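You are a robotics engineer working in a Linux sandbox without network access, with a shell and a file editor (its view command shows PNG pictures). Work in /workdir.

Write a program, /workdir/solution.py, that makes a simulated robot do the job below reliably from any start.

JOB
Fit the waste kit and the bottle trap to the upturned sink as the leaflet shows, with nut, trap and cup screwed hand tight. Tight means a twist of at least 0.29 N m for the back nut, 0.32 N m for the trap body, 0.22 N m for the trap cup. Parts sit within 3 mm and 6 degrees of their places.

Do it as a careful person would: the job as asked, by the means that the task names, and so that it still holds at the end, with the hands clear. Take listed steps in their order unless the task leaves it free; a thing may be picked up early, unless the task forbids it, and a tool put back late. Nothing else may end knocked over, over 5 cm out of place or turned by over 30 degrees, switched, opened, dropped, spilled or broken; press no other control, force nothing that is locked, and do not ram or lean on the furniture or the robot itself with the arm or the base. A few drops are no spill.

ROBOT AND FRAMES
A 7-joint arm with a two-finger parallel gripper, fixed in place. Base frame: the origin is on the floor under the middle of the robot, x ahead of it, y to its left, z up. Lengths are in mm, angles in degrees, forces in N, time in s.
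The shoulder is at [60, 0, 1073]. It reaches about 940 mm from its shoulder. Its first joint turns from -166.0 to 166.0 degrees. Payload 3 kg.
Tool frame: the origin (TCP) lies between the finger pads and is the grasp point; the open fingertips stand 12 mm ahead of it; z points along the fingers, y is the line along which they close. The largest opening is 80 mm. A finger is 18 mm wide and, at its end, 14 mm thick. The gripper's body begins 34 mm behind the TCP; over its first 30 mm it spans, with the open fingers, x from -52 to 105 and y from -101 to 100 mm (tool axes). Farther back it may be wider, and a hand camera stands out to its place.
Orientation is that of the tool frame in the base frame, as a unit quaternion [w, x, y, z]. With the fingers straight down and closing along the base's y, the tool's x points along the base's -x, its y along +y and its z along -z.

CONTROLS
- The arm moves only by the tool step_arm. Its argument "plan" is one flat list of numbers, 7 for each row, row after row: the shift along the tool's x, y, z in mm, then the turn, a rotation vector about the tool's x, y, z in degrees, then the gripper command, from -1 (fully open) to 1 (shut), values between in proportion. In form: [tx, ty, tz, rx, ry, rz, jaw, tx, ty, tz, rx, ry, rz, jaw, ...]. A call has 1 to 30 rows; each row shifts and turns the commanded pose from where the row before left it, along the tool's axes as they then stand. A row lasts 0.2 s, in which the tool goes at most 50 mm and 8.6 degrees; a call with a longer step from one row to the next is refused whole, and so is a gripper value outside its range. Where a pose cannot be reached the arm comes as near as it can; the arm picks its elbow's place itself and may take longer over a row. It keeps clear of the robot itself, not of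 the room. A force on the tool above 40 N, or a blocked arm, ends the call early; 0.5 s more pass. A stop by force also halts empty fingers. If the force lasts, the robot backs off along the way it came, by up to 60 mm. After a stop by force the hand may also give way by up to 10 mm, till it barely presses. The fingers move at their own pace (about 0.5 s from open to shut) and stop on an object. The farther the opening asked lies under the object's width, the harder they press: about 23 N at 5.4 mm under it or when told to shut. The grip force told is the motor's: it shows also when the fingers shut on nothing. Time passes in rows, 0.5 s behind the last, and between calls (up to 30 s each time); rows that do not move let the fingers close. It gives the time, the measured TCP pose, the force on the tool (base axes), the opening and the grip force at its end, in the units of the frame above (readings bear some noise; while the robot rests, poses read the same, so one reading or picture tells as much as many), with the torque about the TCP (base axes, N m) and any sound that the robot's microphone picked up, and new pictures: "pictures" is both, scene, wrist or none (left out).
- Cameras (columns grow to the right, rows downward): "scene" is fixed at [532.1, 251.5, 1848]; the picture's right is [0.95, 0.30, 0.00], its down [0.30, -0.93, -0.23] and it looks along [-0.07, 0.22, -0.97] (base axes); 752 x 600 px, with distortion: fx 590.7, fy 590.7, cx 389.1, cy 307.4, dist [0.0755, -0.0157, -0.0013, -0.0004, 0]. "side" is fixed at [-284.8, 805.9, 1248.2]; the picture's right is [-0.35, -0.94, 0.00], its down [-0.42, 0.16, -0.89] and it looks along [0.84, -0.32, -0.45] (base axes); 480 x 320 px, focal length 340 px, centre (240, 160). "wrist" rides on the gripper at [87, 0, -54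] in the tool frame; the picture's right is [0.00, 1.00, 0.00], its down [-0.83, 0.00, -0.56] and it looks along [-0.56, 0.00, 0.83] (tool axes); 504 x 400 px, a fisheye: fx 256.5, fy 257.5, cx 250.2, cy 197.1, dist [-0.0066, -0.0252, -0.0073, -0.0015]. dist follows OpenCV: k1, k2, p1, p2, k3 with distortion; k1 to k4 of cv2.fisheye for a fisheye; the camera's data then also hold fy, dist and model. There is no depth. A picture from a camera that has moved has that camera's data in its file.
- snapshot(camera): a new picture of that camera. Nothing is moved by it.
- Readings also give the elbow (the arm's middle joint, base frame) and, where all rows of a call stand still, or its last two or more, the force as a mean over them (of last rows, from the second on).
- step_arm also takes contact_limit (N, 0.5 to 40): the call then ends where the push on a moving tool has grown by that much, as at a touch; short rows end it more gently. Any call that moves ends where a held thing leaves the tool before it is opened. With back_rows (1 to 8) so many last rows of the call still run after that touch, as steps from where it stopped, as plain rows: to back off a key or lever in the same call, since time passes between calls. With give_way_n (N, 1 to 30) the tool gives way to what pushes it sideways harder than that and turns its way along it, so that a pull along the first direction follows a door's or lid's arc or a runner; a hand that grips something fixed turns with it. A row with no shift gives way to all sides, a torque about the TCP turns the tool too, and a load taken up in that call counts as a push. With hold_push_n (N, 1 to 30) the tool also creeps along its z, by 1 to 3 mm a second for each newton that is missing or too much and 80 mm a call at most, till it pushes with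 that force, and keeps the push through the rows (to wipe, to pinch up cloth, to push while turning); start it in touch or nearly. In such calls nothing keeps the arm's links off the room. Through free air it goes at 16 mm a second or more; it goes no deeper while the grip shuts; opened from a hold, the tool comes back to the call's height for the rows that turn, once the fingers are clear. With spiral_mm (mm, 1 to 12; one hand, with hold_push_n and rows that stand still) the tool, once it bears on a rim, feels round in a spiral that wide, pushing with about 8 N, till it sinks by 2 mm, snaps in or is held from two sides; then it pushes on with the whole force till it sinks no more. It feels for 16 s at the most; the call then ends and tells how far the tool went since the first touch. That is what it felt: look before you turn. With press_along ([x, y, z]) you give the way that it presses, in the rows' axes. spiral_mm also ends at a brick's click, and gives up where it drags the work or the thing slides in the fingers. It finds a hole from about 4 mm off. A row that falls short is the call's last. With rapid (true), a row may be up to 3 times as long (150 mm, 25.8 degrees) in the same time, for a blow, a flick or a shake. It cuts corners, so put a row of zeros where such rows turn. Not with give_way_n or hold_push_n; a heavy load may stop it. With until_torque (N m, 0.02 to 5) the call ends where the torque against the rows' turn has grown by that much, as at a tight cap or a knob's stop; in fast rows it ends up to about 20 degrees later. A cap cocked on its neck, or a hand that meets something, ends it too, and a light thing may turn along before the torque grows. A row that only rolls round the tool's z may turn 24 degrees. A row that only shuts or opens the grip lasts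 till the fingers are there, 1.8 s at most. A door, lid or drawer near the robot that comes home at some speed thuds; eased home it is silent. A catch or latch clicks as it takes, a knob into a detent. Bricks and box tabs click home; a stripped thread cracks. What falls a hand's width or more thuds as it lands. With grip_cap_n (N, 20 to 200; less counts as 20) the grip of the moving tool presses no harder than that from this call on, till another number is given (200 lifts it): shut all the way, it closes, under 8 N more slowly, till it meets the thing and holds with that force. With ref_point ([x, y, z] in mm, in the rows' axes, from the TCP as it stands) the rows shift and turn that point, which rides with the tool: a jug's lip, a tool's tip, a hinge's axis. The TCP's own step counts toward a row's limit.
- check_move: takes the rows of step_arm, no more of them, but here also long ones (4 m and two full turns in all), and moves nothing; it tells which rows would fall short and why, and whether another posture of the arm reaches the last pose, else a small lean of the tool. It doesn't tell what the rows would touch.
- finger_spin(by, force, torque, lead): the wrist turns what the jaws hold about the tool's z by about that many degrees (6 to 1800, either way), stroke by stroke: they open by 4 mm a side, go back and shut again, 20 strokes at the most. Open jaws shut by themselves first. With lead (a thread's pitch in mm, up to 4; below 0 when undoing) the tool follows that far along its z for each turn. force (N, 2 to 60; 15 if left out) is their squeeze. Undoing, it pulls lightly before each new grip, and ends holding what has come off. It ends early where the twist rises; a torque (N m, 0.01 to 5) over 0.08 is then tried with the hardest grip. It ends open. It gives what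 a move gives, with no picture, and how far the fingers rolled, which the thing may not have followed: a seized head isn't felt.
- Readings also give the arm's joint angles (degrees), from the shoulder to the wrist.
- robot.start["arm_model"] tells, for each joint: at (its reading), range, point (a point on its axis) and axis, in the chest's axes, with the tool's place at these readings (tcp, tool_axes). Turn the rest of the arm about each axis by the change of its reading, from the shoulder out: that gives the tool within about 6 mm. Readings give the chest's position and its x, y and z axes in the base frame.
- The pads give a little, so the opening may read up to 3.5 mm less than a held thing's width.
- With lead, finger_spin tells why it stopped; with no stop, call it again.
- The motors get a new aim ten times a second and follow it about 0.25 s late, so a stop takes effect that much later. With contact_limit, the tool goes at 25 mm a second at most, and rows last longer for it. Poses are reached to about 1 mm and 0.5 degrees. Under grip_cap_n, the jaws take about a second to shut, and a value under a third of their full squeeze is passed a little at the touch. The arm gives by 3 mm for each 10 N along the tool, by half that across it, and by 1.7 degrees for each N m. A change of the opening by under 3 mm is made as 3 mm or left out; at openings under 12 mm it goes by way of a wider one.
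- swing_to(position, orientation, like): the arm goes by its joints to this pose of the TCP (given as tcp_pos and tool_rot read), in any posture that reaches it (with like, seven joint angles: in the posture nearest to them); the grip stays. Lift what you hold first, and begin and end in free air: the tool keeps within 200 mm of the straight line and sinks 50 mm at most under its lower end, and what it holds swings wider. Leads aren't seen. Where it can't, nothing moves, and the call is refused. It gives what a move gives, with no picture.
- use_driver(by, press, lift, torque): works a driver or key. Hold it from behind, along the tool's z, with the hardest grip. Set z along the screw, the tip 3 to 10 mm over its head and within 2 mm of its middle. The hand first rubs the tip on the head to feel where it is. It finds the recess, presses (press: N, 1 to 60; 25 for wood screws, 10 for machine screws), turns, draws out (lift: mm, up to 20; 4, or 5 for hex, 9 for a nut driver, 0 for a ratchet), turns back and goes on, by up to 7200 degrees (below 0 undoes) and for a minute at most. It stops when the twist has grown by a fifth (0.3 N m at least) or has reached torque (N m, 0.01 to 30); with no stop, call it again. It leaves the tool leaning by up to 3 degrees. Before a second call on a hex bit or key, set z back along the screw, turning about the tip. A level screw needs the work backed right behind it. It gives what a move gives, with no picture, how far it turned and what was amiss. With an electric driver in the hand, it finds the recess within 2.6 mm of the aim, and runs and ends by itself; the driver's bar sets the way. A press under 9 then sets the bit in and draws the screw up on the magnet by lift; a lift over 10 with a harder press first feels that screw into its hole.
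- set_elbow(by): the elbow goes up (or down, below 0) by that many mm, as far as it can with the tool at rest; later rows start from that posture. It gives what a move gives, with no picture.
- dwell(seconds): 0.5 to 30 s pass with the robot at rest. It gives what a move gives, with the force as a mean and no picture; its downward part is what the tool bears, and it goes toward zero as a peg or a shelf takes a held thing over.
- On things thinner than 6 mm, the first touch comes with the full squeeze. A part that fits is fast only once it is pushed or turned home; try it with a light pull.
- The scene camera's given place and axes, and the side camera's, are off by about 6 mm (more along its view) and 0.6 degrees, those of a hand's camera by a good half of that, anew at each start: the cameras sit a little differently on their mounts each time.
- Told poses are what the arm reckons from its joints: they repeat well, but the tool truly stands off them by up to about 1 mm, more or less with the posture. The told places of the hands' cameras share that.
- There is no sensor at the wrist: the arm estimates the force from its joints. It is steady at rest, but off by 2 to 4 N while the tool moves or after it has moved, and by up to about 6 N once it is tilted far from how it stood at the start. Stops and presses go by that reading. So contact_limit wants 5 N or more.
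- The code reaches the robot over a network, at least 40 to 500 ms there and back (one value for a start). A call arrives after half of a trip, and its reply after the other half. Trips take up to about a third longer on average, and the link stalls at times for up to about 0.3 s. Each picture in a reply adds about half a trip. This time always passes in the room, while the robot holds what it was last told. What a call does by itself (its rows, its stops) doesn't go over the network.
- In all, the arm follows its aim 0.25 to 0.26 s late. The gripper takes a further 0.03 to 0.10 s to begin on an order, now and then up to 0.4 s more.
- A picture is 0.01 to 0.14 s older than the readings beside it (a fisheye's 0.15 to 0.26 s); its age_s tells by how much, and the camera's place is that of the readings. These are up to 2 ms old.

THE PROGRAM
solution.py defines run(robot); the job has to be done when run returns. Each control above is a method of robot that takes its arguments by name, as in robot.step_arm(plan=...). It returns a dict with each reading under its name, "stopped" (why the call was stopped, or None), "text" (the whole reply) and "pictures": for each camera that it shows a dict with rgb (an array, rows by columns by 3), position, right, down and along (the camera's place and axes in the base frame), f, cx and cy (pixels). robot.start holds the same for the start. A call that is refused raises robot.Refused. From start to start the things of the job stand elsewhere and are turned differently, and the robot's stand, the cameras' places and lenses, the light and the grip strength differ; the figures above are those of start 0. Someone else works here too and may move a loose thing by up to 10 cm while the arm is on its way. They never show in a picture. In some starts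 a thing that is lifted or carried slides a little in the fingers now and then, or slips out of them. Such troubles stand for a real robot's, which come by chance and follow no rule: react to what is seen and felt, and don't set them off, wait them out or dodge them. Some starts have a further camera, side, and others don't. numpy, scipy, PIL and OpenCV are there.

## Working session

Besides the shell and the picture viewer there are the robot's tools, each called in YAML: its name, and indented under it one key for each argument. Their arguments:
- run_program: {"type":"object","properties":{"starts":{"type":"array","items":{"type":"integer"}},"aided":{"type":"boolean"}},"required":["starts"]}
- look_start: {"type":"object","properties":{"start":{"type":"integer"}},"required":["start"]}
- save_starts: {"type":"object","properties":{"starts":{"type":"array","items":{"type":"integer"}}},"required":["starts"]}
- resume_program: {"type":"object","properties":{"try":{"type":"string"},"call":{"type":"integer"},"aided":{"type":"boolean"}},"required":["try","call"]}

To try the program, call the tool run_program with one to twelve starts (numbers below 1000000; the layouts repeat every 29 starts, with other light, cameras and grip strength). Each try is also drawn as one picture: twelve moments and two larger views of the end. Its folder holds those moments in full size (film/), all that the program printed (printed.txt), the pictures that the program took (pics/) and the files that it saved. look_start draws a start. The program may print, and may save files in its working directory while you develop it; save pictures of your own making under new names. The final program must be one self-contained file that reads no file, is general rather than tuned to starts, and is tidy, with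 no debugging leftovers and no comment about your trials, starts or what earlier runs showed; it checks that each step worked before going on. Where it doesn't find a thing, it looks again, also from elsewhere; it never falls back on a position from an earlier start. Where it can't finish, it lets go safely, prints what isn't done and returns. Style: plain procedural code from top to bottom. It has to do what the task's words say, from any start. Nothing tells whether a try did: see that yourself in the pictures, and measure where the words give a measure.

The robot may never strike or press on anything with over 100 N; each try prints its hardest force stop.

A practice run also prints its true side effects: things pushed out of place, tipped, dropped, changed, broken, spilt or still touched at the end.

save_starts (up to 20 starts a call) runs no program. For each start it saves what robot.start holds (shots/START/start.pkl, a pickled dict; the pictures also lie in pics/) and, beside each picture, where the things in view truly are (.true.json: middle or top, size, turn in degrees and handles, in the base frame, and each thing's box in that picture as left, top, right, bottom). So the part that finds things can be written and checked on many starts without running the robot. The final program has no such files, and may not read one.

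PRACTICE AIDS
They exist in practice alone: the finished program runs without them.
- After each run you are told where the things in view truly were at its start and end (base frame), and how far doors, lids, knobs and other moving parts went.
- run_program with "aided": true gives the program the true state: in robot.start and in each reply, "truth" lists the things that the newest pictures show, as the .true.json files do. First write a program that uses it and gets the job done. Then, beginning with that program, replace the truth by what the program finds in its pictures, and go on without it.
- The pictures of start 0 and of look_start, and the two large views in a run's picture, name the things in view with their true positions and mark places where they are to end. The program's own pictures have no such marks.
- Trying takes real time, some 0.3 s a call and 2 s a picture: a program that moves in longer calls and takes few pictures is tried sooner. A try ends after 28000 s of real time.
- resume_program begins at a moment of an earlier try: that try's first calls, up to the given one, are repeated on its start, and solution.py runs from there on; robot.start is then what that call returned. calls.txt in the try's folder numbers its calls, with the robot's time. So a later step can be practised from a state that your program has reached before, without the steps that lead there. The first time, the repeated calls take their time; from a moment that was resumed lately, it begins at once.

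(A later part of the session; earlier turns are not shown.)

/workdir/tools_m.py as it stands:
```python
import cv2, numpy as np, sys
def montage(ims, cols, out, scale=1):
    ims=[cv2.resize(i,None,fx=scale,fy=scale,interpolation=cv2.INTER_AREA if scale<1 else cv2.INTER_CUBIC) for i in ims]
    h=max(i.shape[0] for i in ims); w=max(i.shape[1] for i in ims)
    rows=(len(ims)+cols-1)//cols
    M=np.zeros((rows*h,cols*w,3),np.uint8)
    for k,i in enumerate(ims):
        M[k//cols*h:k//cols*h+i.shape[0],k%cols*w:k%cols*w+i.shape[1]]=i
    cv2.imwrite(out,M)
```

View /workdir/tmp/a.png

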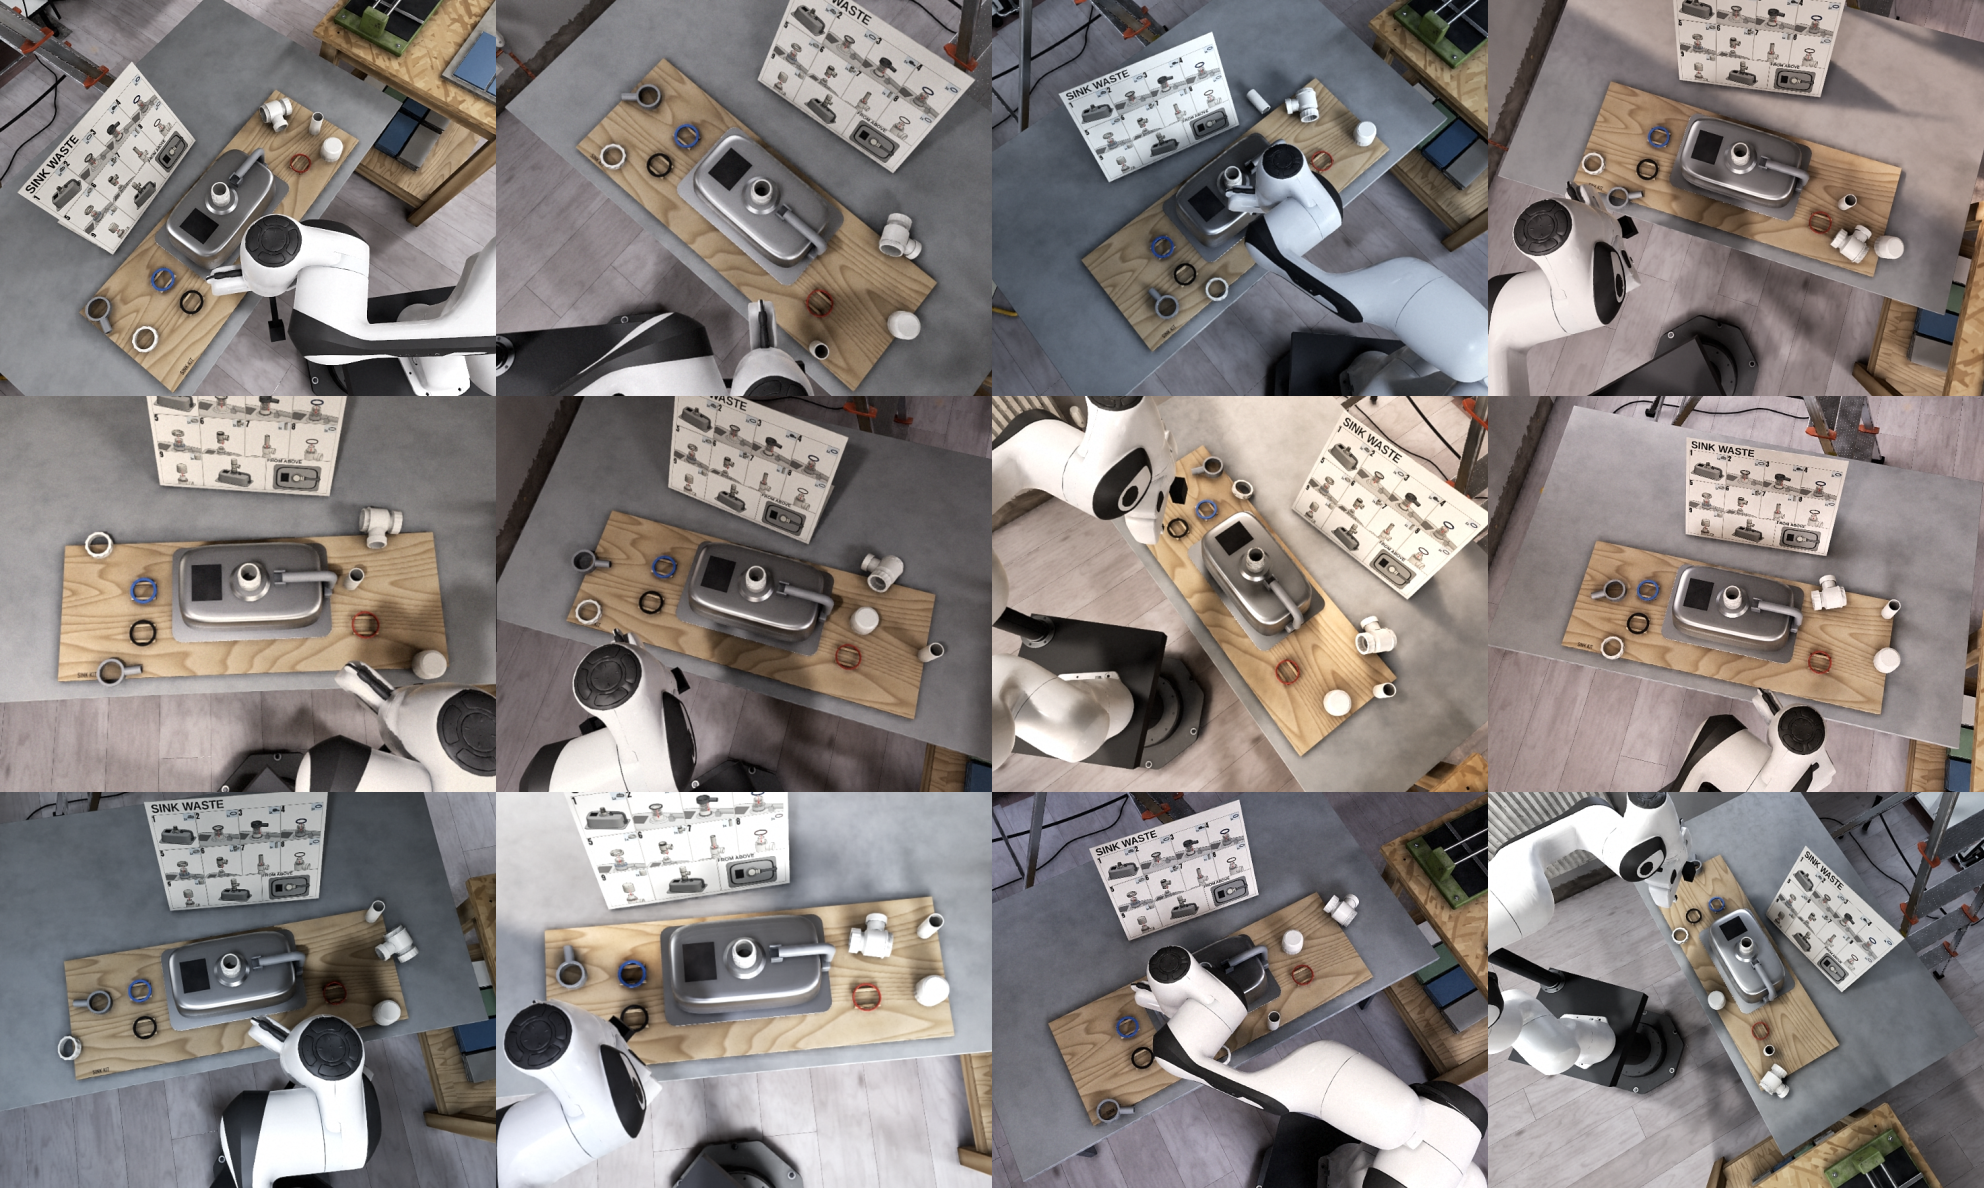

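View /workdir/runs/003_start1/pics/000_scene.png

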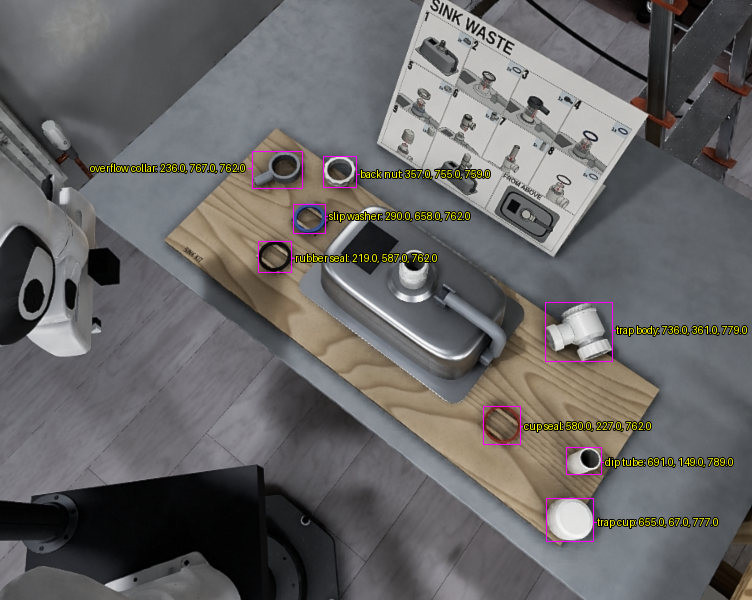

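```bash
cd /workdir; mkdir -p dev; cat > dev/base.py <<'E'
import numpy as np
import cv2
from scipy.spatial.transform import Rotation as Rot
import pickle

S = {}

def unit(v):
    v = np.asarray(v, float)
    return v / np.linalg.norm(v)

def rot(axis, deg):
    return Rot.from_rotvec(unit(axis) * np.radians(deg)).as_matrix()

def down(yaw):
    c, s = np.cos(np.radians(yaw)), np.sin(np.radians(yaw))
    return np.array([[c, s, 0], [s, -c, 0], [0, 0, -1.0]])

def note(r):
    q = r['tool_rot']
    S['r'] = r
    S['p'] = np.array(r['tcp_pos'], float)
    S['R'] = Rot.from_quat([q[1], q[2], q[3], q[0]]).as_matrix()
    return r

def quat(R):
    q = Rot.from_matrix(R).as_quat()
    return [q[3], q[0], q[1], q[2]]

def rows_to(p0, R0, p1, R1, jaw, mm=45, deg=8):
    rv = Rot.from_matrix(R0.T @ R1).as_rotvec()
    n = max(1, int(np.ceil(max(np.linalg.norm(p1 - p0) / mm, np.degrees(np.linalg.norm(rv)) / deg))))
    out = []
    R = R0
    for i in range(n):
        out.append(list(R.T @ (p1 - p0) / n) + list(np.degrees(rv) / n) + [jaw])
        R = R @ Rot.from_rotvec(rv / n).as_matrix()
    return out

def step(rows, **kw):
    return note(S['robot'].step_arm(plan=[float(x) for r in rows for x in r], **kw))

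def goto(p, R=None, mm=45, **kw):
    R = S['R'] if R is None else R
    p = np.array(p, float)
    for k in range(5):
        rows = rows_to(S['p'], S['R'], p, R, S['jaw'], mm)
        r = step(rows[:30], **kw)
        if len(rows) <= 30 or r['stopped']:
            break
    return r

def swing(p, R, like=None):
    kw = {} if like is None else {'like': like}
    return note(S['robot'].swing_to(position=[float(x) for x in p], orientation=[float(x) for x in quat(R)], **kw))

def grip(jaw, **kw):
    S['jaw'] = jaw
    return step([[0, 0, 0, 0, 0, 0, jaw]], **kw)

CAM_P = np.array([87., 0, -54])
CAM_A = unit([-0.5615, 0, 0.8275])

def look_pose(target, dist, R):
    return np.array(target, float) - R @ (CAM_P + CAM_A * dist)

def snap(name, cam='wrist'):
    r = S['robot'].snapshot(camera=cam)
    pic = r['pictures'][cam]
    with open(f'{name}.pkl', 'wb') as f:
        pickle.dump({'pic': pic, 'p': S['p'], 'R': S['R'], 'truth': r.get('truth'), 'w': S['r']['gripper_width']}, f)
    return pic

def show(tag, r=None):
    r = r or S['r']
    print(tag, 't', r['t'], 'p', r['tcp_pos'], 'F', r['wrist_force'], 'T', r['torque'], 'w', r['gripper_width'], r['grasp_force'], 'j', r['joint angles'], 'stop', r['stopped'])

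def begin(robot):
    S['robot'] = robot
    S['jaw'] = -1
    note(robot.start)
E
cat > dev/geo.py <<'E'
import numpy as np, cv2
def cam_axes(c):
    return np.array([c['right'],c['down'],c['along']],float)
def K(c): return np.array([[c['f'],0,c['cx']],[0,c.get('fy',c['f']),c['cy']],[0,0,1.]])
def project(c,P):
    P=np.asarray(P,float); sh=P.shape[:-1]
    X=(P.reshape(-1,3)-np.array(c['position']))@cam_axes(c).T
    if c.get('model')=='fisheye':
        r=np.hypot(X[:,0],X[:,1])+1e-12; th=np.arctan2(r,X[:,2]); k=c['dist']; t2=th*th
        d=th*(1+t2*(k[0]+t2*(k[1]+t2*(k[2]+t2*k[3]))))
        x=X[:,0]/r*d; y=X[:,1]/r*d
    else:
        x=X[:,0]/X[:,2]; y=X[:,1]/X[:,2]
        if 'dist' in c:
            k1,k2,p1,p2,k3=c['dist']; r2=x*x+y*y; f=1+r2*(k1+r2*(k2+r2*k3))
            x,y=x*f+2*p1*x*y+p2*(r2+2*x*x), y*f+p1*(r2+2*y*y)+2*p2*x*y
    return np.stack([c['f']*x+c['cx'],c.get('fy',c['f'])*y+c['cy']],-1).reshape(sh+(2,))
def ray(c,uv):
    uv=np.asarray(uv,float).reshape(-1,1,2)
    if c.get('model')=='fisheye':
        n=cv2.fisheye.undistortPoints(uv,K(c),np.array(c['dist'],float))
    else:
        n=cv2.undistortPoints(uv,K(c),np.array(c.get('dist',[0]*5),float))
    d=np.c_[n.reshape(-1,2),np.ones(len(uv))]@cam_axes(c)
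    return d/np.linalg.norm(d,axis=1)[:,None]
def onz(c,uv,z):
    d=ray(c,uv); o=np.array(c['position'],float)
    return o+d*((z-o[2])/d[:,2])[:,None]
E
python3 -c "
import sys; sys.path.insert(0,'dev')
from geo import *
import pickle
d=pickle.load(open('shots/4/start.pkl','rb'))
c=d['pictures']['scene']
print(onz(c,[[(878-677)/.9,(889-540)/.9],[(1053-677)/.9,(1001-540)/.9],[(1042-677)/.9,(852-540)/.9]],741))
print(onz(c,[[(1042-677)/.9,(852-540)/.9]],919))
for s in range(29):
    d=pickle.load(open(f'shots/{s}/start.pkl','rb'))
    print(s,[(k,round(v['f']),v['rgb'].shape) for k,v in d['pictures'].items()], d['pictures']['wrist']['dist'], d['pictures']['wrist']['cx'], d['pictures']['wrist']['cy'])
" | head -14
```

```text
[[824.35567848 422.27833363 741.        ]
 [611.99013428 779.99668103 741.        ]
 [495.69361116 507.8607498  741.        ]]
[[501.23148164 508.61001394 919.        ]]
0 [('scene', 591, (600, 752, 3)), ('wrist', 256, (400, 504, 3)), ('side', 340, (320, 480, 3))] [-0.0066 -0.0252 -0.0073 -0.0015] 250.2 197.1
1 [('scene', 625, (600, 752, 3)), ('wrist', 256, (400, 504, 3)), ('side', 397, (320, 480, 3))] [-0.0066 -0.0252 -0.0073 -0.0015] 250.2 197.1
2 [('scene', 508, (600, 752, 3)), ('wrist', 256, (400, 504, 3)), ('side', 387, (320, 480, 3))] [-0.0066 -0.0252 -0.0073 -0.0015] 250.2 197.1
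3 [('scene', 808, (600, 752, 3)), ('wrist', 256, (400, 504, 3)), ('side', 382, (320, 480, 3))] [-0.0066 -0.0252 -0.0073 -0.0015] 250.2 197.1
4 [('scene', 638, (600, 752, 3)), ('wrist', 256, (400, 504, 3)), ('side', 440, (320, 480, 3))] [-0.0066 -0.0252 -0.0073 -0.0015] 250.2 197.1
5 [('scene', 676, (600, 752, 3)), ('wrist', 256, (400, 504, 3)), ('side', 430, (320, 480, 3))] [-0.0066 -0.0252 -0.0073 -0.0015] 250.2 197.1
6 [('scene', 603, (600, 752, 3)), ('wrist', 256, (400, 504, 3)), ('side', 440, (320, 480, 3))] [-0.0066 -0.0252 -0.0073 -0.0015] 250.2 197.1
7 [('scene', 716, (600, 752, 3)), ('wrist', 256, (400, 504, 3)), ('side', 370, (320, 480, 3))] [-0.0066 -0.0252 -0.0073 -0.0015] 250.2 197.1
8 [('scene', 773, (600, 752, 3)), ('wrist', 256, (400, 504, 3)), ('side', 336, (320, 480, 3))] [-0.0066 -0.0252 -0.0073 -0.0015] 250.2 197.1
9 [('scene', 614, (600, 752, 3)), ('wrist', 256, (400, 504, 3)), ('side', 335, (320, 480, 3))] [-0.0066 -0.0252 -0.0073 -0.0015] 250.2 197.1
```

```bash
cd /workdir; cat > dev/e1.py <<'E'
def run(robot):
    begin(robot)
    T = {t['name']: t for t in robot.start['truth']}
    print(robot.start['truth'])
    goto(S['p'] + [0, 0, 30]); show('up')
    print(S['r']['text'])
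    out = unit([0.86, 0.51, 0]); side = np.cross([0, 0, 1], out)
    yaw = np.degrees(np.arctan2(out[1], out[0])) + 180
    R = rot(side, -22) @ down(yaw)
    c = np.array([718, 601, 741.]) + out * 85 + [0, 0, 120]
    swing(look_pose(c, 330, R), R); show('leaf'); snap('leaf')
    k = 0
    for dz in (55, -25):
        for ds in (130, 0, -130):
            goto(look_pose(c + side * ds + [0, 0, dz] + out * dz * 0.6, 195, R), R); show('leaf'); snap(f'leaf{k}'); k += 1
    goto(S['p'] + [-50, -50, 100]); show('up')
    tail = np.array([497, 507, 880.])
    for k, y in enumerate((225, 135, 270, 315, 45)):
        R = down(y)
        swing([tail[0], tail[1], 1000], R); goto([tail[0], tail[1], 945], R); show('tail'); snap(f'tail{k}')
        goto([tail[0], tail[1], 1000], R)
    for n, t in T.items():
        if 'sink' in n: continue
        c = np.array(t['centre'])
        for k, y in enumerate((225, 135)):
            R = down(y)
            swing([c[0], c[1], 1000], R)
            goto([c[0], c[1], t['foot_top_z'][1] + 45], R); show(n); snap(n.replace(' ', '_') + str(k))
            goto([c[0], c[1], 1000], R)
E
cat dev/base.py dev/e1.py > solution.py
```

```text
(no output)
```

run_program:
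  starts: [4]
  aided: true

```text
start 4: the program crashed; ended at 115 s after 85 calls; force stops 0; side effects: none; picture: runs/004_start4/film.png
truly, at the start (base frame, mm): rubber seal middle [255.0, 622.0, 762.0], turned -45.0 degrees; overflow collar middle [225.0, 771.0, 762.0], turned 33.0 degrees; slip washer middle [325.0, 693.0, 762.0], turned -45.0 degrees; dip tube middle [542.0, 216.0, 789.0], turned 64.0 degrees; cup seal middle [615.0, 262.0, 762.0], turned -45.0 degrees; back nut middle [123.0, 694.0, 759.0], turned -5.0 degrees; trap body middle [832.0, 268.0, 779.0], turned -158.0 degrees; trap cup middle [718.0, 288.0, 777.0], turned 44.0 degrees; upturned sink middle [497.0, 507.0, 835.0], turned -45.0 degrees; sink kit board middle [474.0, 488.0, 750.0], turned -45.0 degrees
truly, at the end (base frame, mm): rubber seal middle [255.0, 622.0, 762.0], turned -45.0 degrees; overflow collar middle [225.0, 771.0, 762.0], turned 33.0 degrees; slip washer middle [325.0, 693.0, 762.0], turned -45.0 degrees; dip tube middle [542.0, 216.0, 789.0], turned 64.0 degrees; cup seal middle [615.0, 262.0, 762.0], turned -45.0 degrees; back nut middle [123.0, 694.0, 759.0], turned -5.0 degrees; trap body middle [832.0, 268.0, 779.0], turned -158.0 degrees; trap cup middle [718.0, 288.0, 777.0], turned 44.0 degrees
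 621.2, 808.7] F [0.8, -1.7, -0.3] T [0.14, 0.14, 0.15] w 80.1 0.2 j [107.5, 47.9, -38.8, 101.0, 40.5, 46.0, 93.3] stop None
overflow collar t 55.6 p [223.9, 770.9, 817.1] F [0.4, -0.8, 1.1] T [0.13, 0.24, 0.27] w 80.1 0.0 j [74.3, 65.8, 7.1, 51.8, -7.3, 62.8, 35.7] stop None
overflow collar t 61.6 p [222.9, 770.6, 817.2] F [-1.4, -0.9, 0.9] T [0.09, -0.16, 0.11] w 80.1 0.1 j [97.6, 72.9, -41.5, 50.2, 42.8, 68.9, 109.3] stop None
slip washer t 68.4 p [325.0, 693.4, 809.2] F [0.5, -1.2, -1.1] T [0.3, -0.03, 0.08] w 80.1 0.2 j [56.5, 55.4, 17.3, 74.8, -17.6, 52.2, 32.5] stop None
slip washer t 75.2 p [324.6, 693.5, 809.2] F [0.4, -2.0, -1.4] T [0.33, -0.02, 0.09] w 80.1 0.0 j [90.0, 58.6, -29.8, 74.1, 31.0, 55.2, 99.4] stop None
dip tube t 81.8 p [541.5, 215.5, 872.6] F [0.1, -2.8, 0.1] T [0.27, 0.09, 0.09] w 80.1 0.1 j [20.2, 15.1, 3.8, 132.0, -2.2, 33.0, -19.3] stop None
dip tube t 87.3 p [541.7, 216.7, 872.6] F [-0.4, -0.9, 1.5] T [0.08, -0.11, -0.02] w 80.1 0.0 j [20.3, 15.1, 3.8, 132.1, -1.6, 32.6, 70.2] stop None
cup seal t 93.0 p [615.5, 262.9, 808.8] F [-0.3, -1.6, 2.1] T [-0.06, 0.2, 0.05] w 80.1 0.0 j [5.8, 35.9, 19.6, 111.8, -19.9, 35.6, -6.7] stop None
cup seal t 99.2 p [614.3, 261.8, 808.4] F [-0.4, -1.5, -1.6] T [0.1, 0.12, 0.03] w 80.1 0.0 j [56.5, 39.6, -31.9, 111.0, 32.4, 38.8, 49.8] stop None
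back nut t 106.0 p [123.5, 695.2, 810.6] F [-0.7, -2.2, -1.5] T [0.33, -0.05, 0.12] w 80.1 0.0 j [95.8, 46.4, -13.0, 90.2, 13.2, 44.7, 32.3] stop None
back nut t 112.7 p [122.5, 695.2, 811.6] F [-1.6, 1.4, 1.2] T [-0.31, -0.24, 0.07] w 80.1 0.2 j [117.8, 55.8, -41.6, 87.8, 43.2, 53.4, 107.0] stop None
Traceback (most recent call last):
  File "solution.py", line 108, in run
    swing([c[0], c[1], 1000], R)
    ~~~~~^^^^^^^^^^^^^^^^^^^^^^^
  File "solution.py", line 55, in swing
    return note(S['robot'].swing_to(position=[float(x) for x in p], orientation=[float(x) for x in quat(R)], **kw))
                ~~~~~~~~~~~~~~~~~~~^^^^^^^^^^^^^^^^^^^^^^^^^^^^^^^^^^^^^^^^^^^^^^^^^^^^^^^^^^^^^^^^^^^^^^^^^^^^^^^
Refused: it found no way there; nothing moved
```

```bash
cd /workdir; ls runs/004_start4 runs/004_start4/pics | head -70; head -c 3500 runs/004_start4/printed.txt | tail -c 2000; head -20 runs/004_start4/calls.txt; cat > dev/v.py <<'E'
import sys,pickle,cv2,numpy as np
sys.path.insert(0,'/workdir'); sys.path.insert(0,'/workdir/dev')
from tools_m import montage
def load(run,n):
    return pickle.load(open(f'/workdir/runs/{run}/{n}.pkl','rb'))
def bgr(d): return np.ascontiguousarray(d['pic']['rgb'][:,:,::-1])
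E
python3 -c "
import sys; sys.path.insert(0,'dev')
from v import *
montage([bgr(load('004_start4',f'leaf{k}')) for k in range(6)],3,'tmp/a.png',1.3)
montage([bgr(load('004_start4',f'leaf'))],1,'tmp/b.png',2.5)
"
```

```text
runs/004_start4:
back_nut0.pkl
back_nut1.pkl
calls.txt
cup_seal0.pkl
cup_seal1.pkl
dip_tube0.pkl
dip_tube1.pkl
film
film.png
leaf.pkl
leaf0.pkl
leaf1.pkl
leaf2.pkl
leaf3.pkl
leaf4.pkl
leaf5.pkl
overflow_collar0.pkl
overflow_collar1.pkl
pics
printed.txt
rubber_seal0.pkl
rubber_seal1.pkl
slip_washer0.pkl
slip_washer1.pkl
solution.py
tail0.pkl
tail1.pkl
tail2.pkl
tail3.pkl
tail4.pkl

runs/004_start4/pics:
000_scene.json
000_scene.png
000_side.json
000_side.png
000_wrist.json
000_wrist.png
003_wrist.json
003_wrist.png
005_wrist.json
005_wrist.png
008_wrist.json
008_wrist.png
010_wrist.json
010_wrist.png
012_wrist.json
012_wrist.png
014_wrist.json
014_wrist.png
017_wrist.json
017_wrist.png
021_wrist.json
021_wrist.png
026_wrist.json
026_wrist.png
031_wrist.json
031_wrist.png
035_wrist.json
035_wrist.png
040_wrist.json
040_wrist.png
045_wrist.json
045_wrist.png
050_wrist.json
050_wrist.png
055_wrist.json
055_wrist.png
060_wrist.json
, -21.6, 2.1, 136.3, 0.8, 65.3, 29.7] stop None
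t: 0.8
tcp_pos: [432.6, 218.6, 1105.2]
tool_rot: [0.001, -0.001, 1.0, 0.0]
wrist_force: [-1.0, 0.2, 0.0]
torque: [-0.11, -0.02, 0.19]
gripper_width: 80.1
grasp_force: 0.1
joint angles: [28.1, -21.6, 2.1, 136.3, 0.8, 65.3, 29.7]
elbow: [24.0, -16.2, 1397.0]
joints allow a turn about the tool's z of: [140.0, -290.0]
chest position: [-0.1, 0.1, 1073.1]
chest axes: [[1.0, 0.0, 0.0], [0.0, 1.0, 0.0], [0.0, 0.0, 1.0]]
leaf t 3.5 p [642.1, 556.6, 1027.6] F [0.8, -1.9, -0.6] T [0.33, 0.05, 0.27] w 80.1 0.0 j [50.3, 39.3, -8.0, 74.7, -0.5, 44.9, 14.6] stop None
leaf t 4.9 p [663.2, 624.5, 1020.7] F [0.0, -1.8, 0.6] T [0.01, -0.03, 0.21] w 80.1 0.0 j [48.9, 67.8, -6.7, 25.1, -0.2, 66.0, 17.0] stop None
leaf t 5.9 p [664.3, 623.7, 1020.1] F [-0.3, -1.0, 0.6] T [0.09, 0.11, 0.14] w 80.1 0.0 j [48.9, 67.5, -6.7, 25.7, -0.2, 65.7, 16.9] stop None
leaf t 6.8 p [671.6, 616.7, 1018.7] F [0.4, -1.0, -2.0] T [0.03, -0.07, 0.1] w 80.1 0.0 j [48.1, 67.7, -6.5, 25.4, 0.0, 65.7, 16.1] stop None
leaf t 7.8 p [670.3, 618.1, 1016.7] F [1.3, -1.2, -1.5] T [0.1, 0.1, 0.19] w 80.1 0.0 j [48.2, 67.8, -6.5, 25.5, 0.0, 65.6, 16.3] stop None
leaf t 8.7 p [674.9, 615.6, 1006.8] F [-0.5, -0.6, 0.9] T [-0.07, 0.09, 0.13] w 80.1 0.2 j [47.8, 68.7, -6.4, 25.5, 0.0, 64.7, 16.0] stop None
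leaf t 10.5 p [775.0, 508.9, 936.2] F [0.7, -0.1, -0.1] T [0.02, 0.1, 0.31] w 80.1 0.0 j [36.7, 72.5, -3.1, 28.8, 1.1, 56.9, 5.2] stop None
up t 13.0 p [725.6, 459.3, 1035.3] F [-0.2, -0.2, 2.0] T [-0.14, 0.06, 0.04] w 80.1 0.1 j [37.1, 39.2, -3.2, 73.5, 0.7, 45.5, 3.9] stop None
tail t 15.4 p [498.0, 506.3, 945.4] F [-2.0, 0.1, -0.2] T [0.01, -0.15, 0.14] w 80.1 0.1 j [51.7, 28.3, -3.0, 97.9, 2.3, 53.8, 2.8] stop None
tail t 21.0 p [496.9, 506.1, 944.9] F [-0.5, -1.1, 1.2] T [0.2, 0.01, 0.18] w 80.1 0.0 j [83.2, 35.1, -40.3, 97.1, 26.2, 57.4, 78.3] stop None
tail t 26.8 p [497.5, 507.1, 944.6] F [-1.1, -1.1, -1.2] T [0.16, -0.03, 0.11] w 80.1 0.0 j [42.1, 28.7, 8.2, 97.7, 1 0.8 s step_arm
2 3.5 s swing_to
3 3.6 s snapshot
4 4.9 s step_arm
5 5.0 s snapshot
6 5.9 s step_arm
7 6.0 s snapshot
8 6.8 s step_arm
9 6.9 s snapshot
10 7.8 s step_arm
11 7.8 s snapshot
12 8.7 s step_arm
13 8.8 s snapshot
14 10.5 s step_arm
15 10.6 s snapshot
16 13.0 s step_arm
17 14.4 s swing_to
18 15.4 s step_arm
19 15.5 s snapshot
20 17.3 s step_arm
```

View /workdir/tmp/a.png

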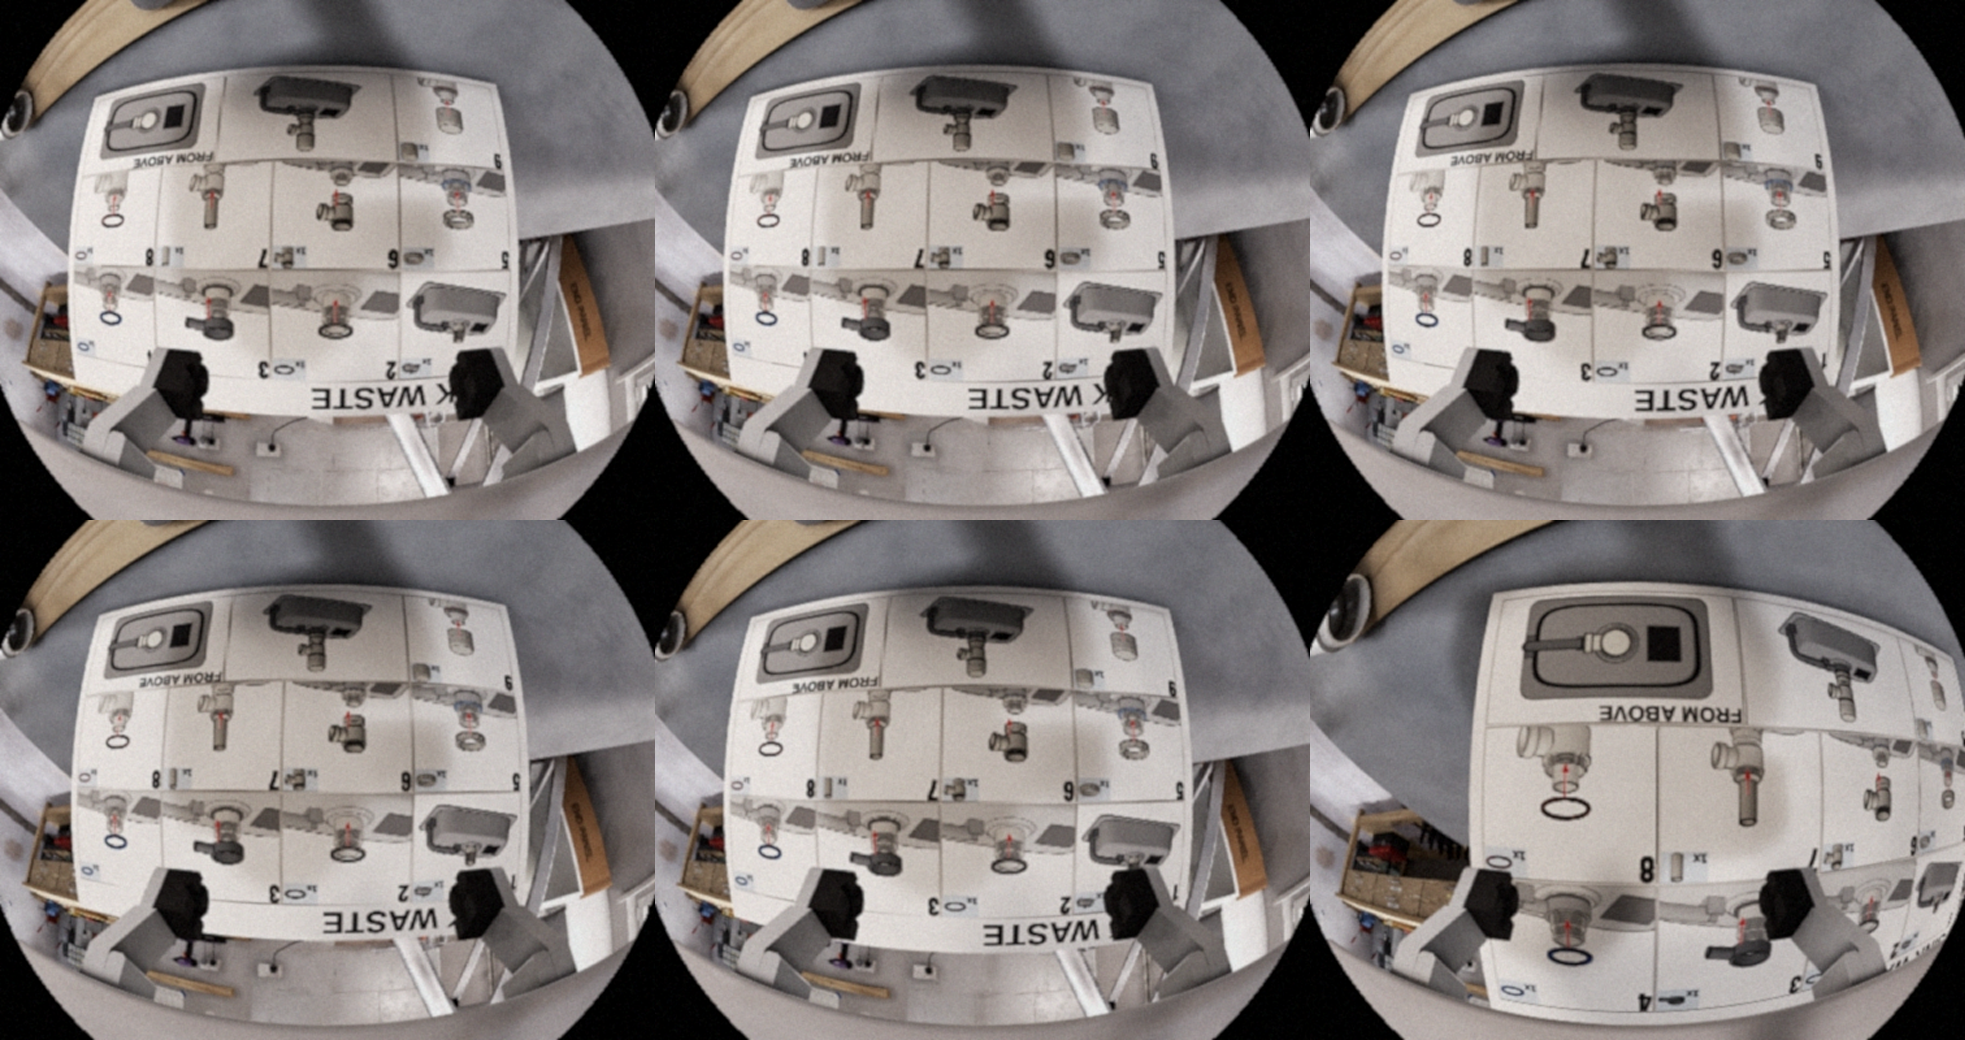

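```bash
cd /workdir; python3 -c "
import sys; sys.path.insert(0,'dev')
from v import *
montage([bgr(load('004_start4',f'tail{k}'))[60:330,90:420] for k in range(5)]+[bgr(load('004_start4',f'leaf5'))[40:310,100:430][::-1,::-1]],3,'tmp/a.png',2)
montage([bgr(load('004_start4',f'{n}{k}'))[100:300,140:360] for n in ['rubber_seal','slip_washer','cup_seal','overflow_collar','back_nut','dip_tube'] for k in range(2)],4,'tmp/b.png',2.2)
"
```

```text
(no output)
```

View /workdir/tmp/a.png

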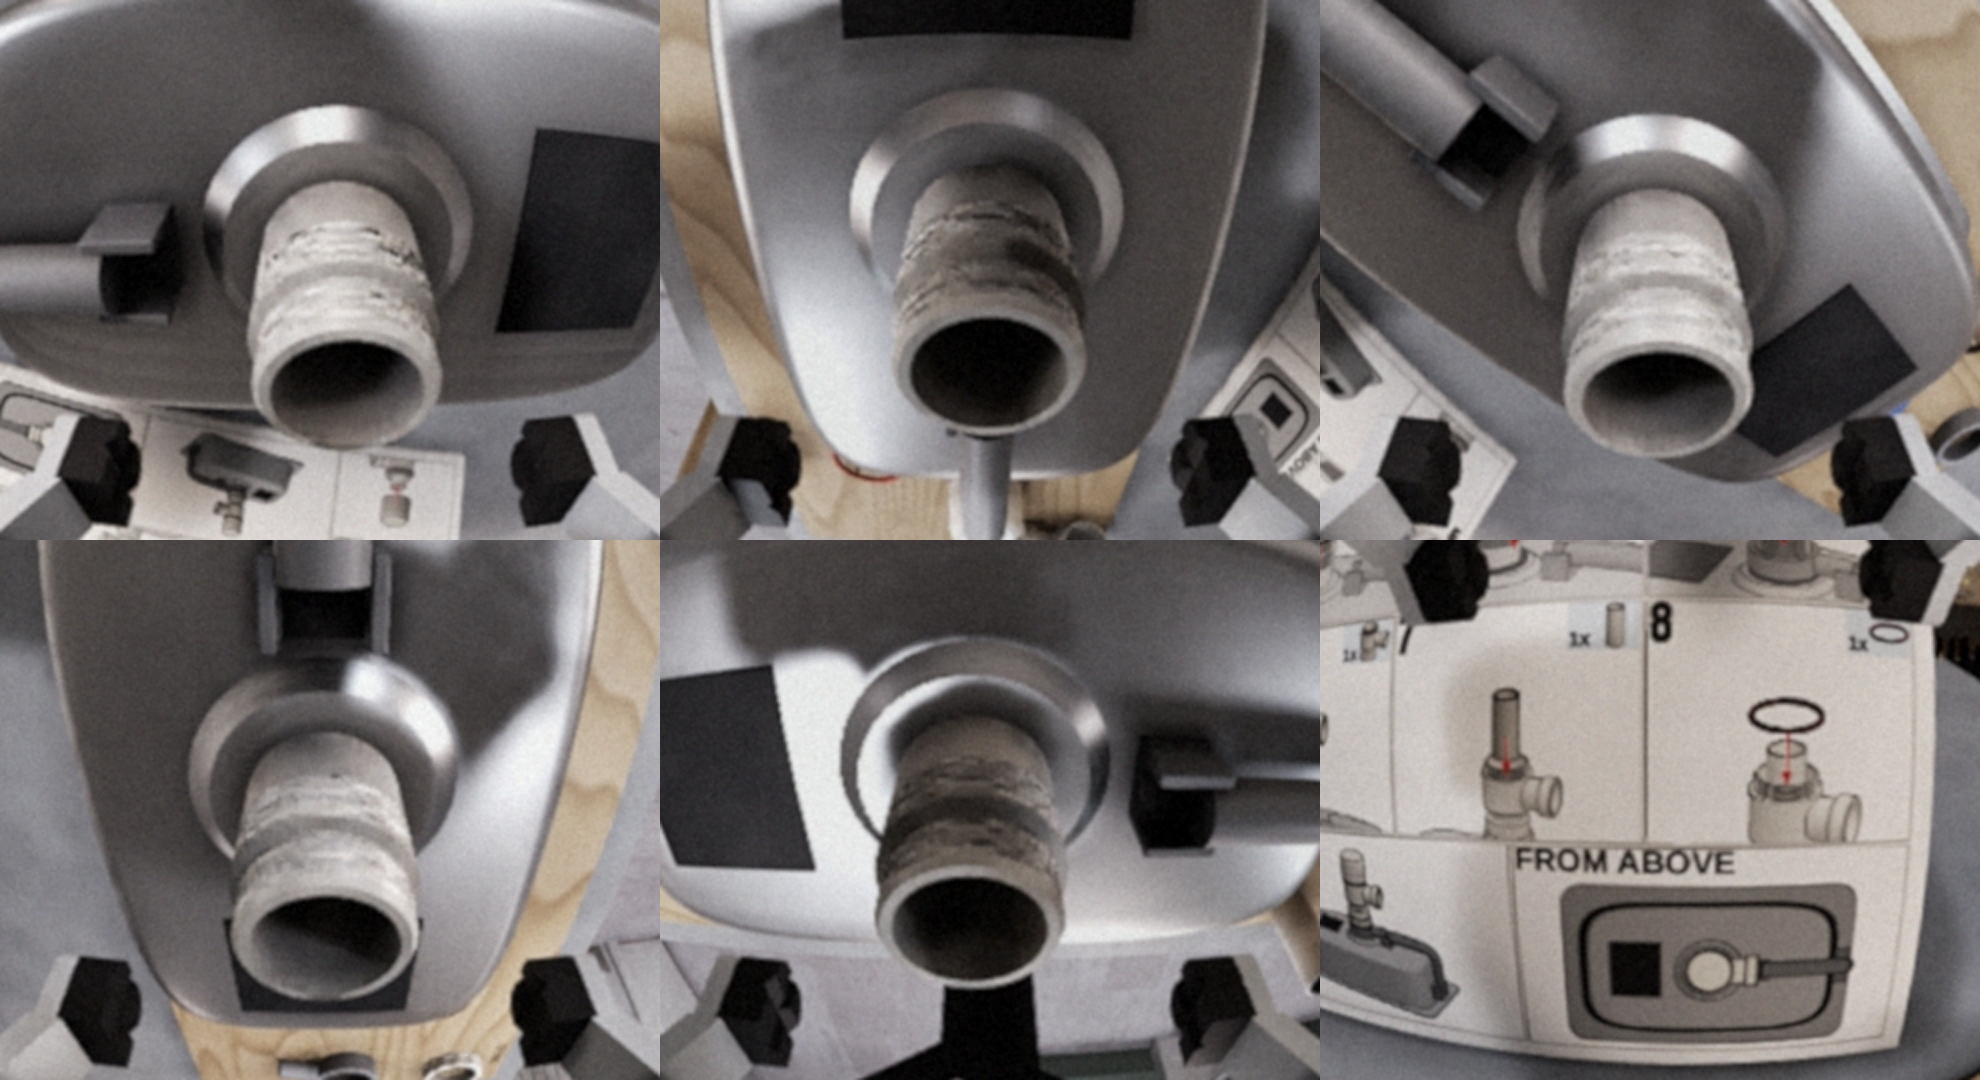

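View /workdir/tmp/b.png

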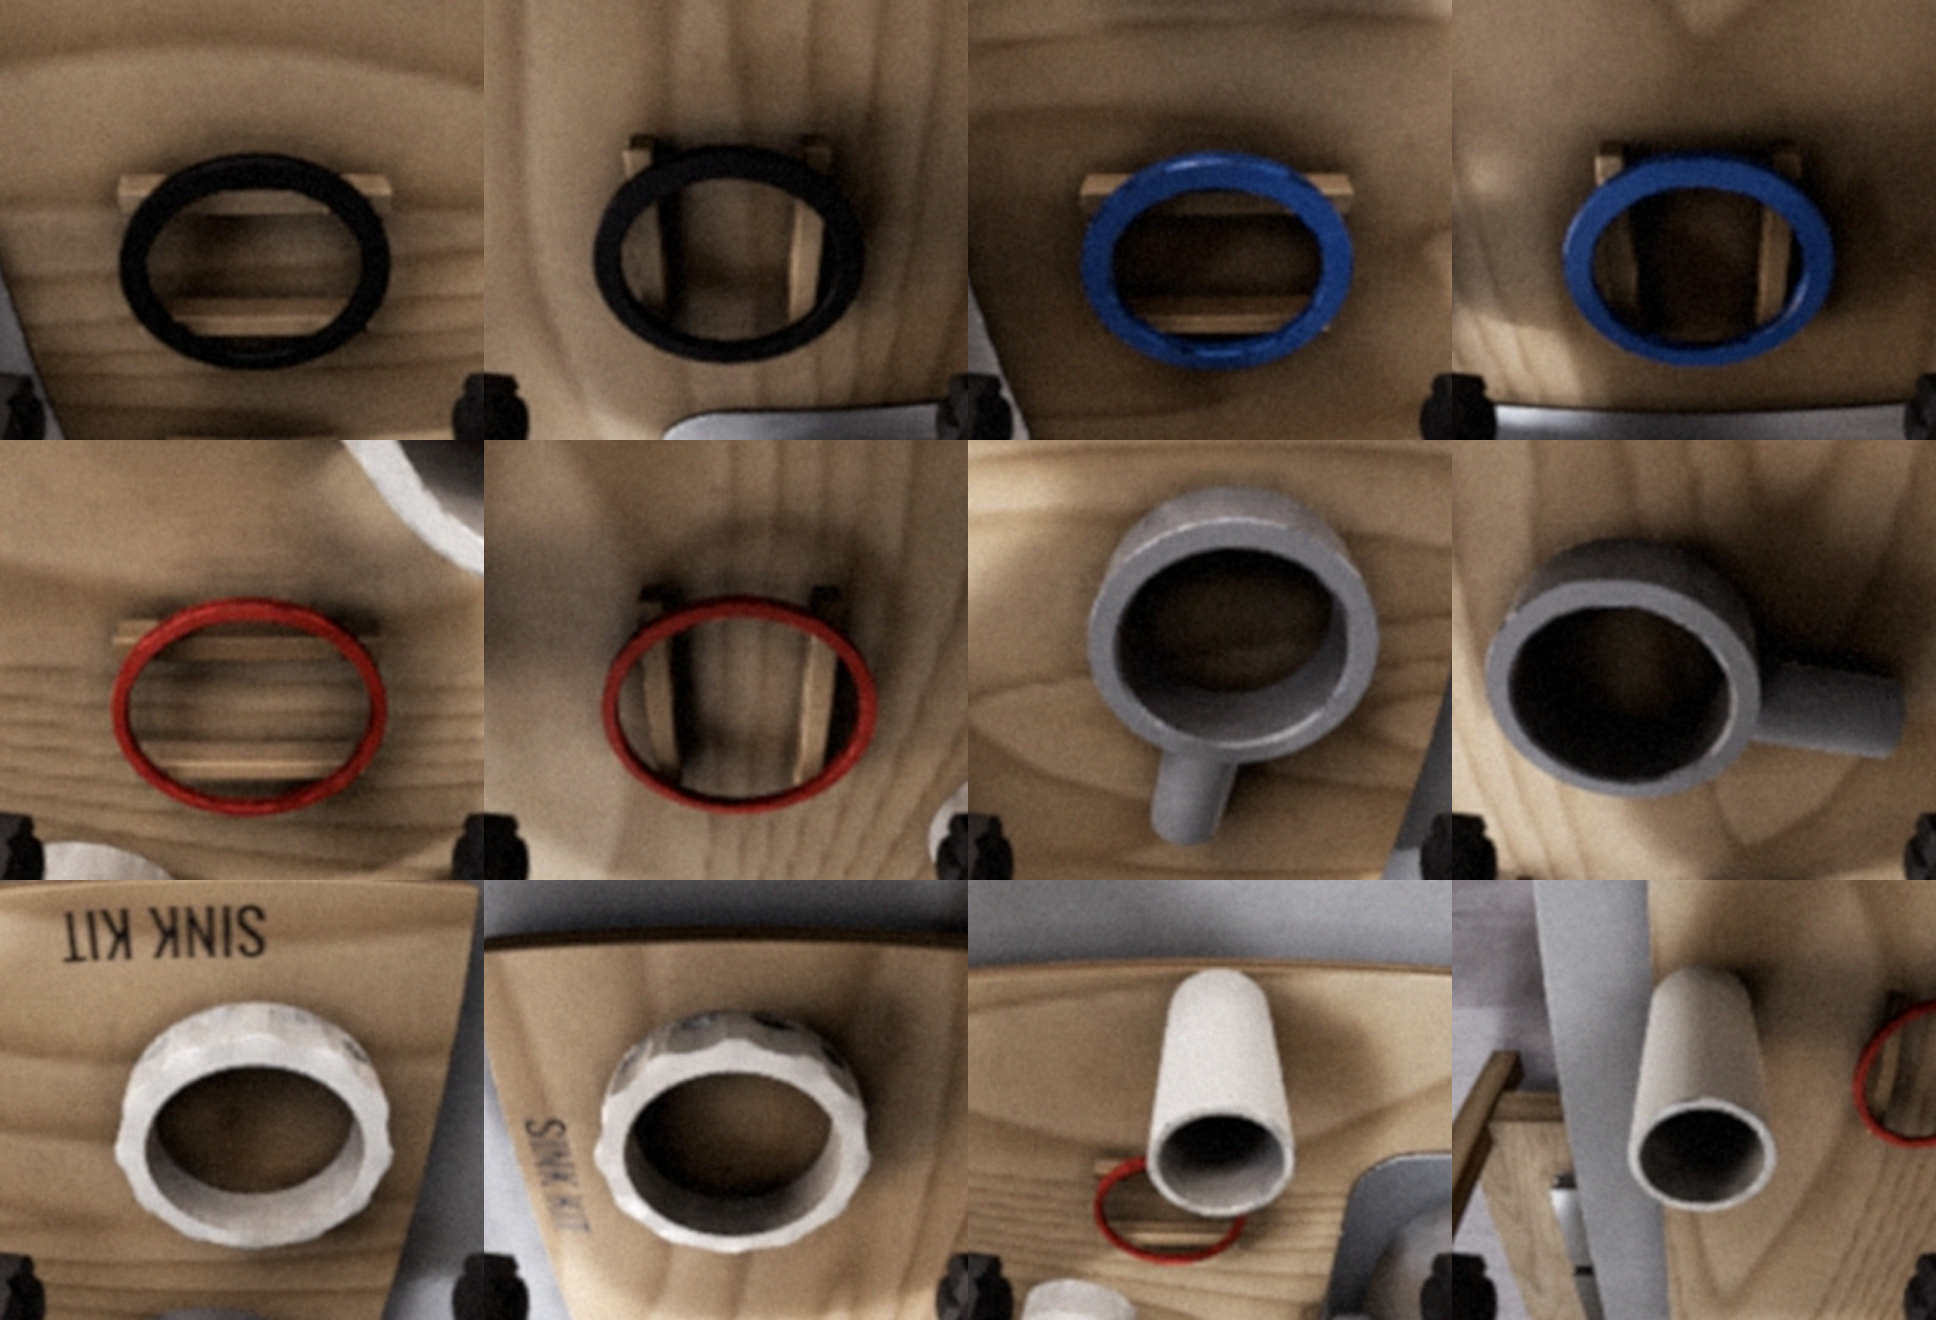

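```bash
cd /workdir; cat > dev/kin0.py <<'E'

def fk(q):
    m = S['arm']
    R, t = np.eye(3), np.zeros(3)
    axes, points = [], []
    for a, p, d in zip(m['axis'], m['point'], np.radians(np.asarray(q) - m['at'])):
        axes.append(R @ a); points.append(R @ p + t)
        Q = Rot.from_rotvec(a * d).as_matrix()
        t = t + R @ (p - Q @ p)
        R = R @ Q
    return R @ m['tcp'] + t, R @ m['tool'], np.array(axes), np.array(points)

def set_arm(start):
    m = start['arm_model']
    c, A = np.array(start['chest position']), np.array(start['chest axes'])
    S['arm'] = dict(at=np.array(m['at']), axis=np.array([unit(a) for a in m['axis']]) @ A, point=np.array(m['point']) @ A + c,
                    tcp=np.array(m['tcp']) @ A + c, tool=Rot.from_matrix((np.array(m['tool_axes']) @ A).T).as_matrix(), range=np.array(m['range']))

def ik(p, R, q0):
    lo, hi = S['arm']['range'].T
    q = np.array(q0, float)
    for i in range(150):
        t, Q, ax, pt = fk(q)
        e = np.r_[p - t, 300 * Rot.from_matrix(R @ Q.T).as_rotvec()]
        if np.linalg.norm(e) < 0.5: return q
        J = np.r_[np.cross(ax, t - pt).T, 300 * ax.T]
        d = np.degrees(J.T @ np.linalg.solve(J @ J.T + 400 * np.eye(6), e))
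        q = np.clip(q + d * min(1, 15 / np.abs(d).max()), lo + 3, hi - 3)
    return None
E
cat > dev/e2.py <<'E'
def view(c, yaw, tilt, dist, name, safe=1010):
    R = down(yaw) @ rot([0, 1, 0], -tilt)
    p = look_pose(c, dist, R)
    try:
        swing([p[0], p[1], max(p[2], safe)], R)
    except S['robot'].Refused as e:
        print(name, e); return
    goto(p, R); show(name); snap(name)
    goto([p[0], p[1], max(p[2], safe)], R)

def run(robot):
    begin(robot)
    T = {t['name']: t for t in robot.start['truth']}
    c = np.array(T['trap body']['centre'])
    k = 0
    for yaw, tilt in ((200, -30), (200, 0), (160, 0), (110, 0), (250, 0), (290, 0), (340, 0), (20, 0), (200, 25), (250, 25), (290, 25), (160, 25)):
        view(c, yaw, tilt, 170, f'body{k}'); k += 1
    c = np.array(T['trap cup']['centre'])
    for k, (yaw, tilt) in enumerate(((200, 0), (260, 0), (200, 25))):
        view(c, yaw, tilt, 160, f'cup{k}')
    c = np.array(T['dip tube']['centre'])
    for k, (yaw, tilt) in enumerate(((185, 0), (185, 20))):
        view(c, yaw, tilt, 160, f'tube{k}', 900)
    goto([600, 100, 1050])
    c = np.array([568, 507, 885])
    for k, (yaw, tilt) in enumerate(((225, 0), (225, 25), (225, 45), (180, 40), (270, 40), (135, 0), (315, 0))):
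        view(c, yaw, tilt, 165, f'tail{k}')
E
cat dev/base.py dev/e2.py > solution.py
```

```text
(no output)
```

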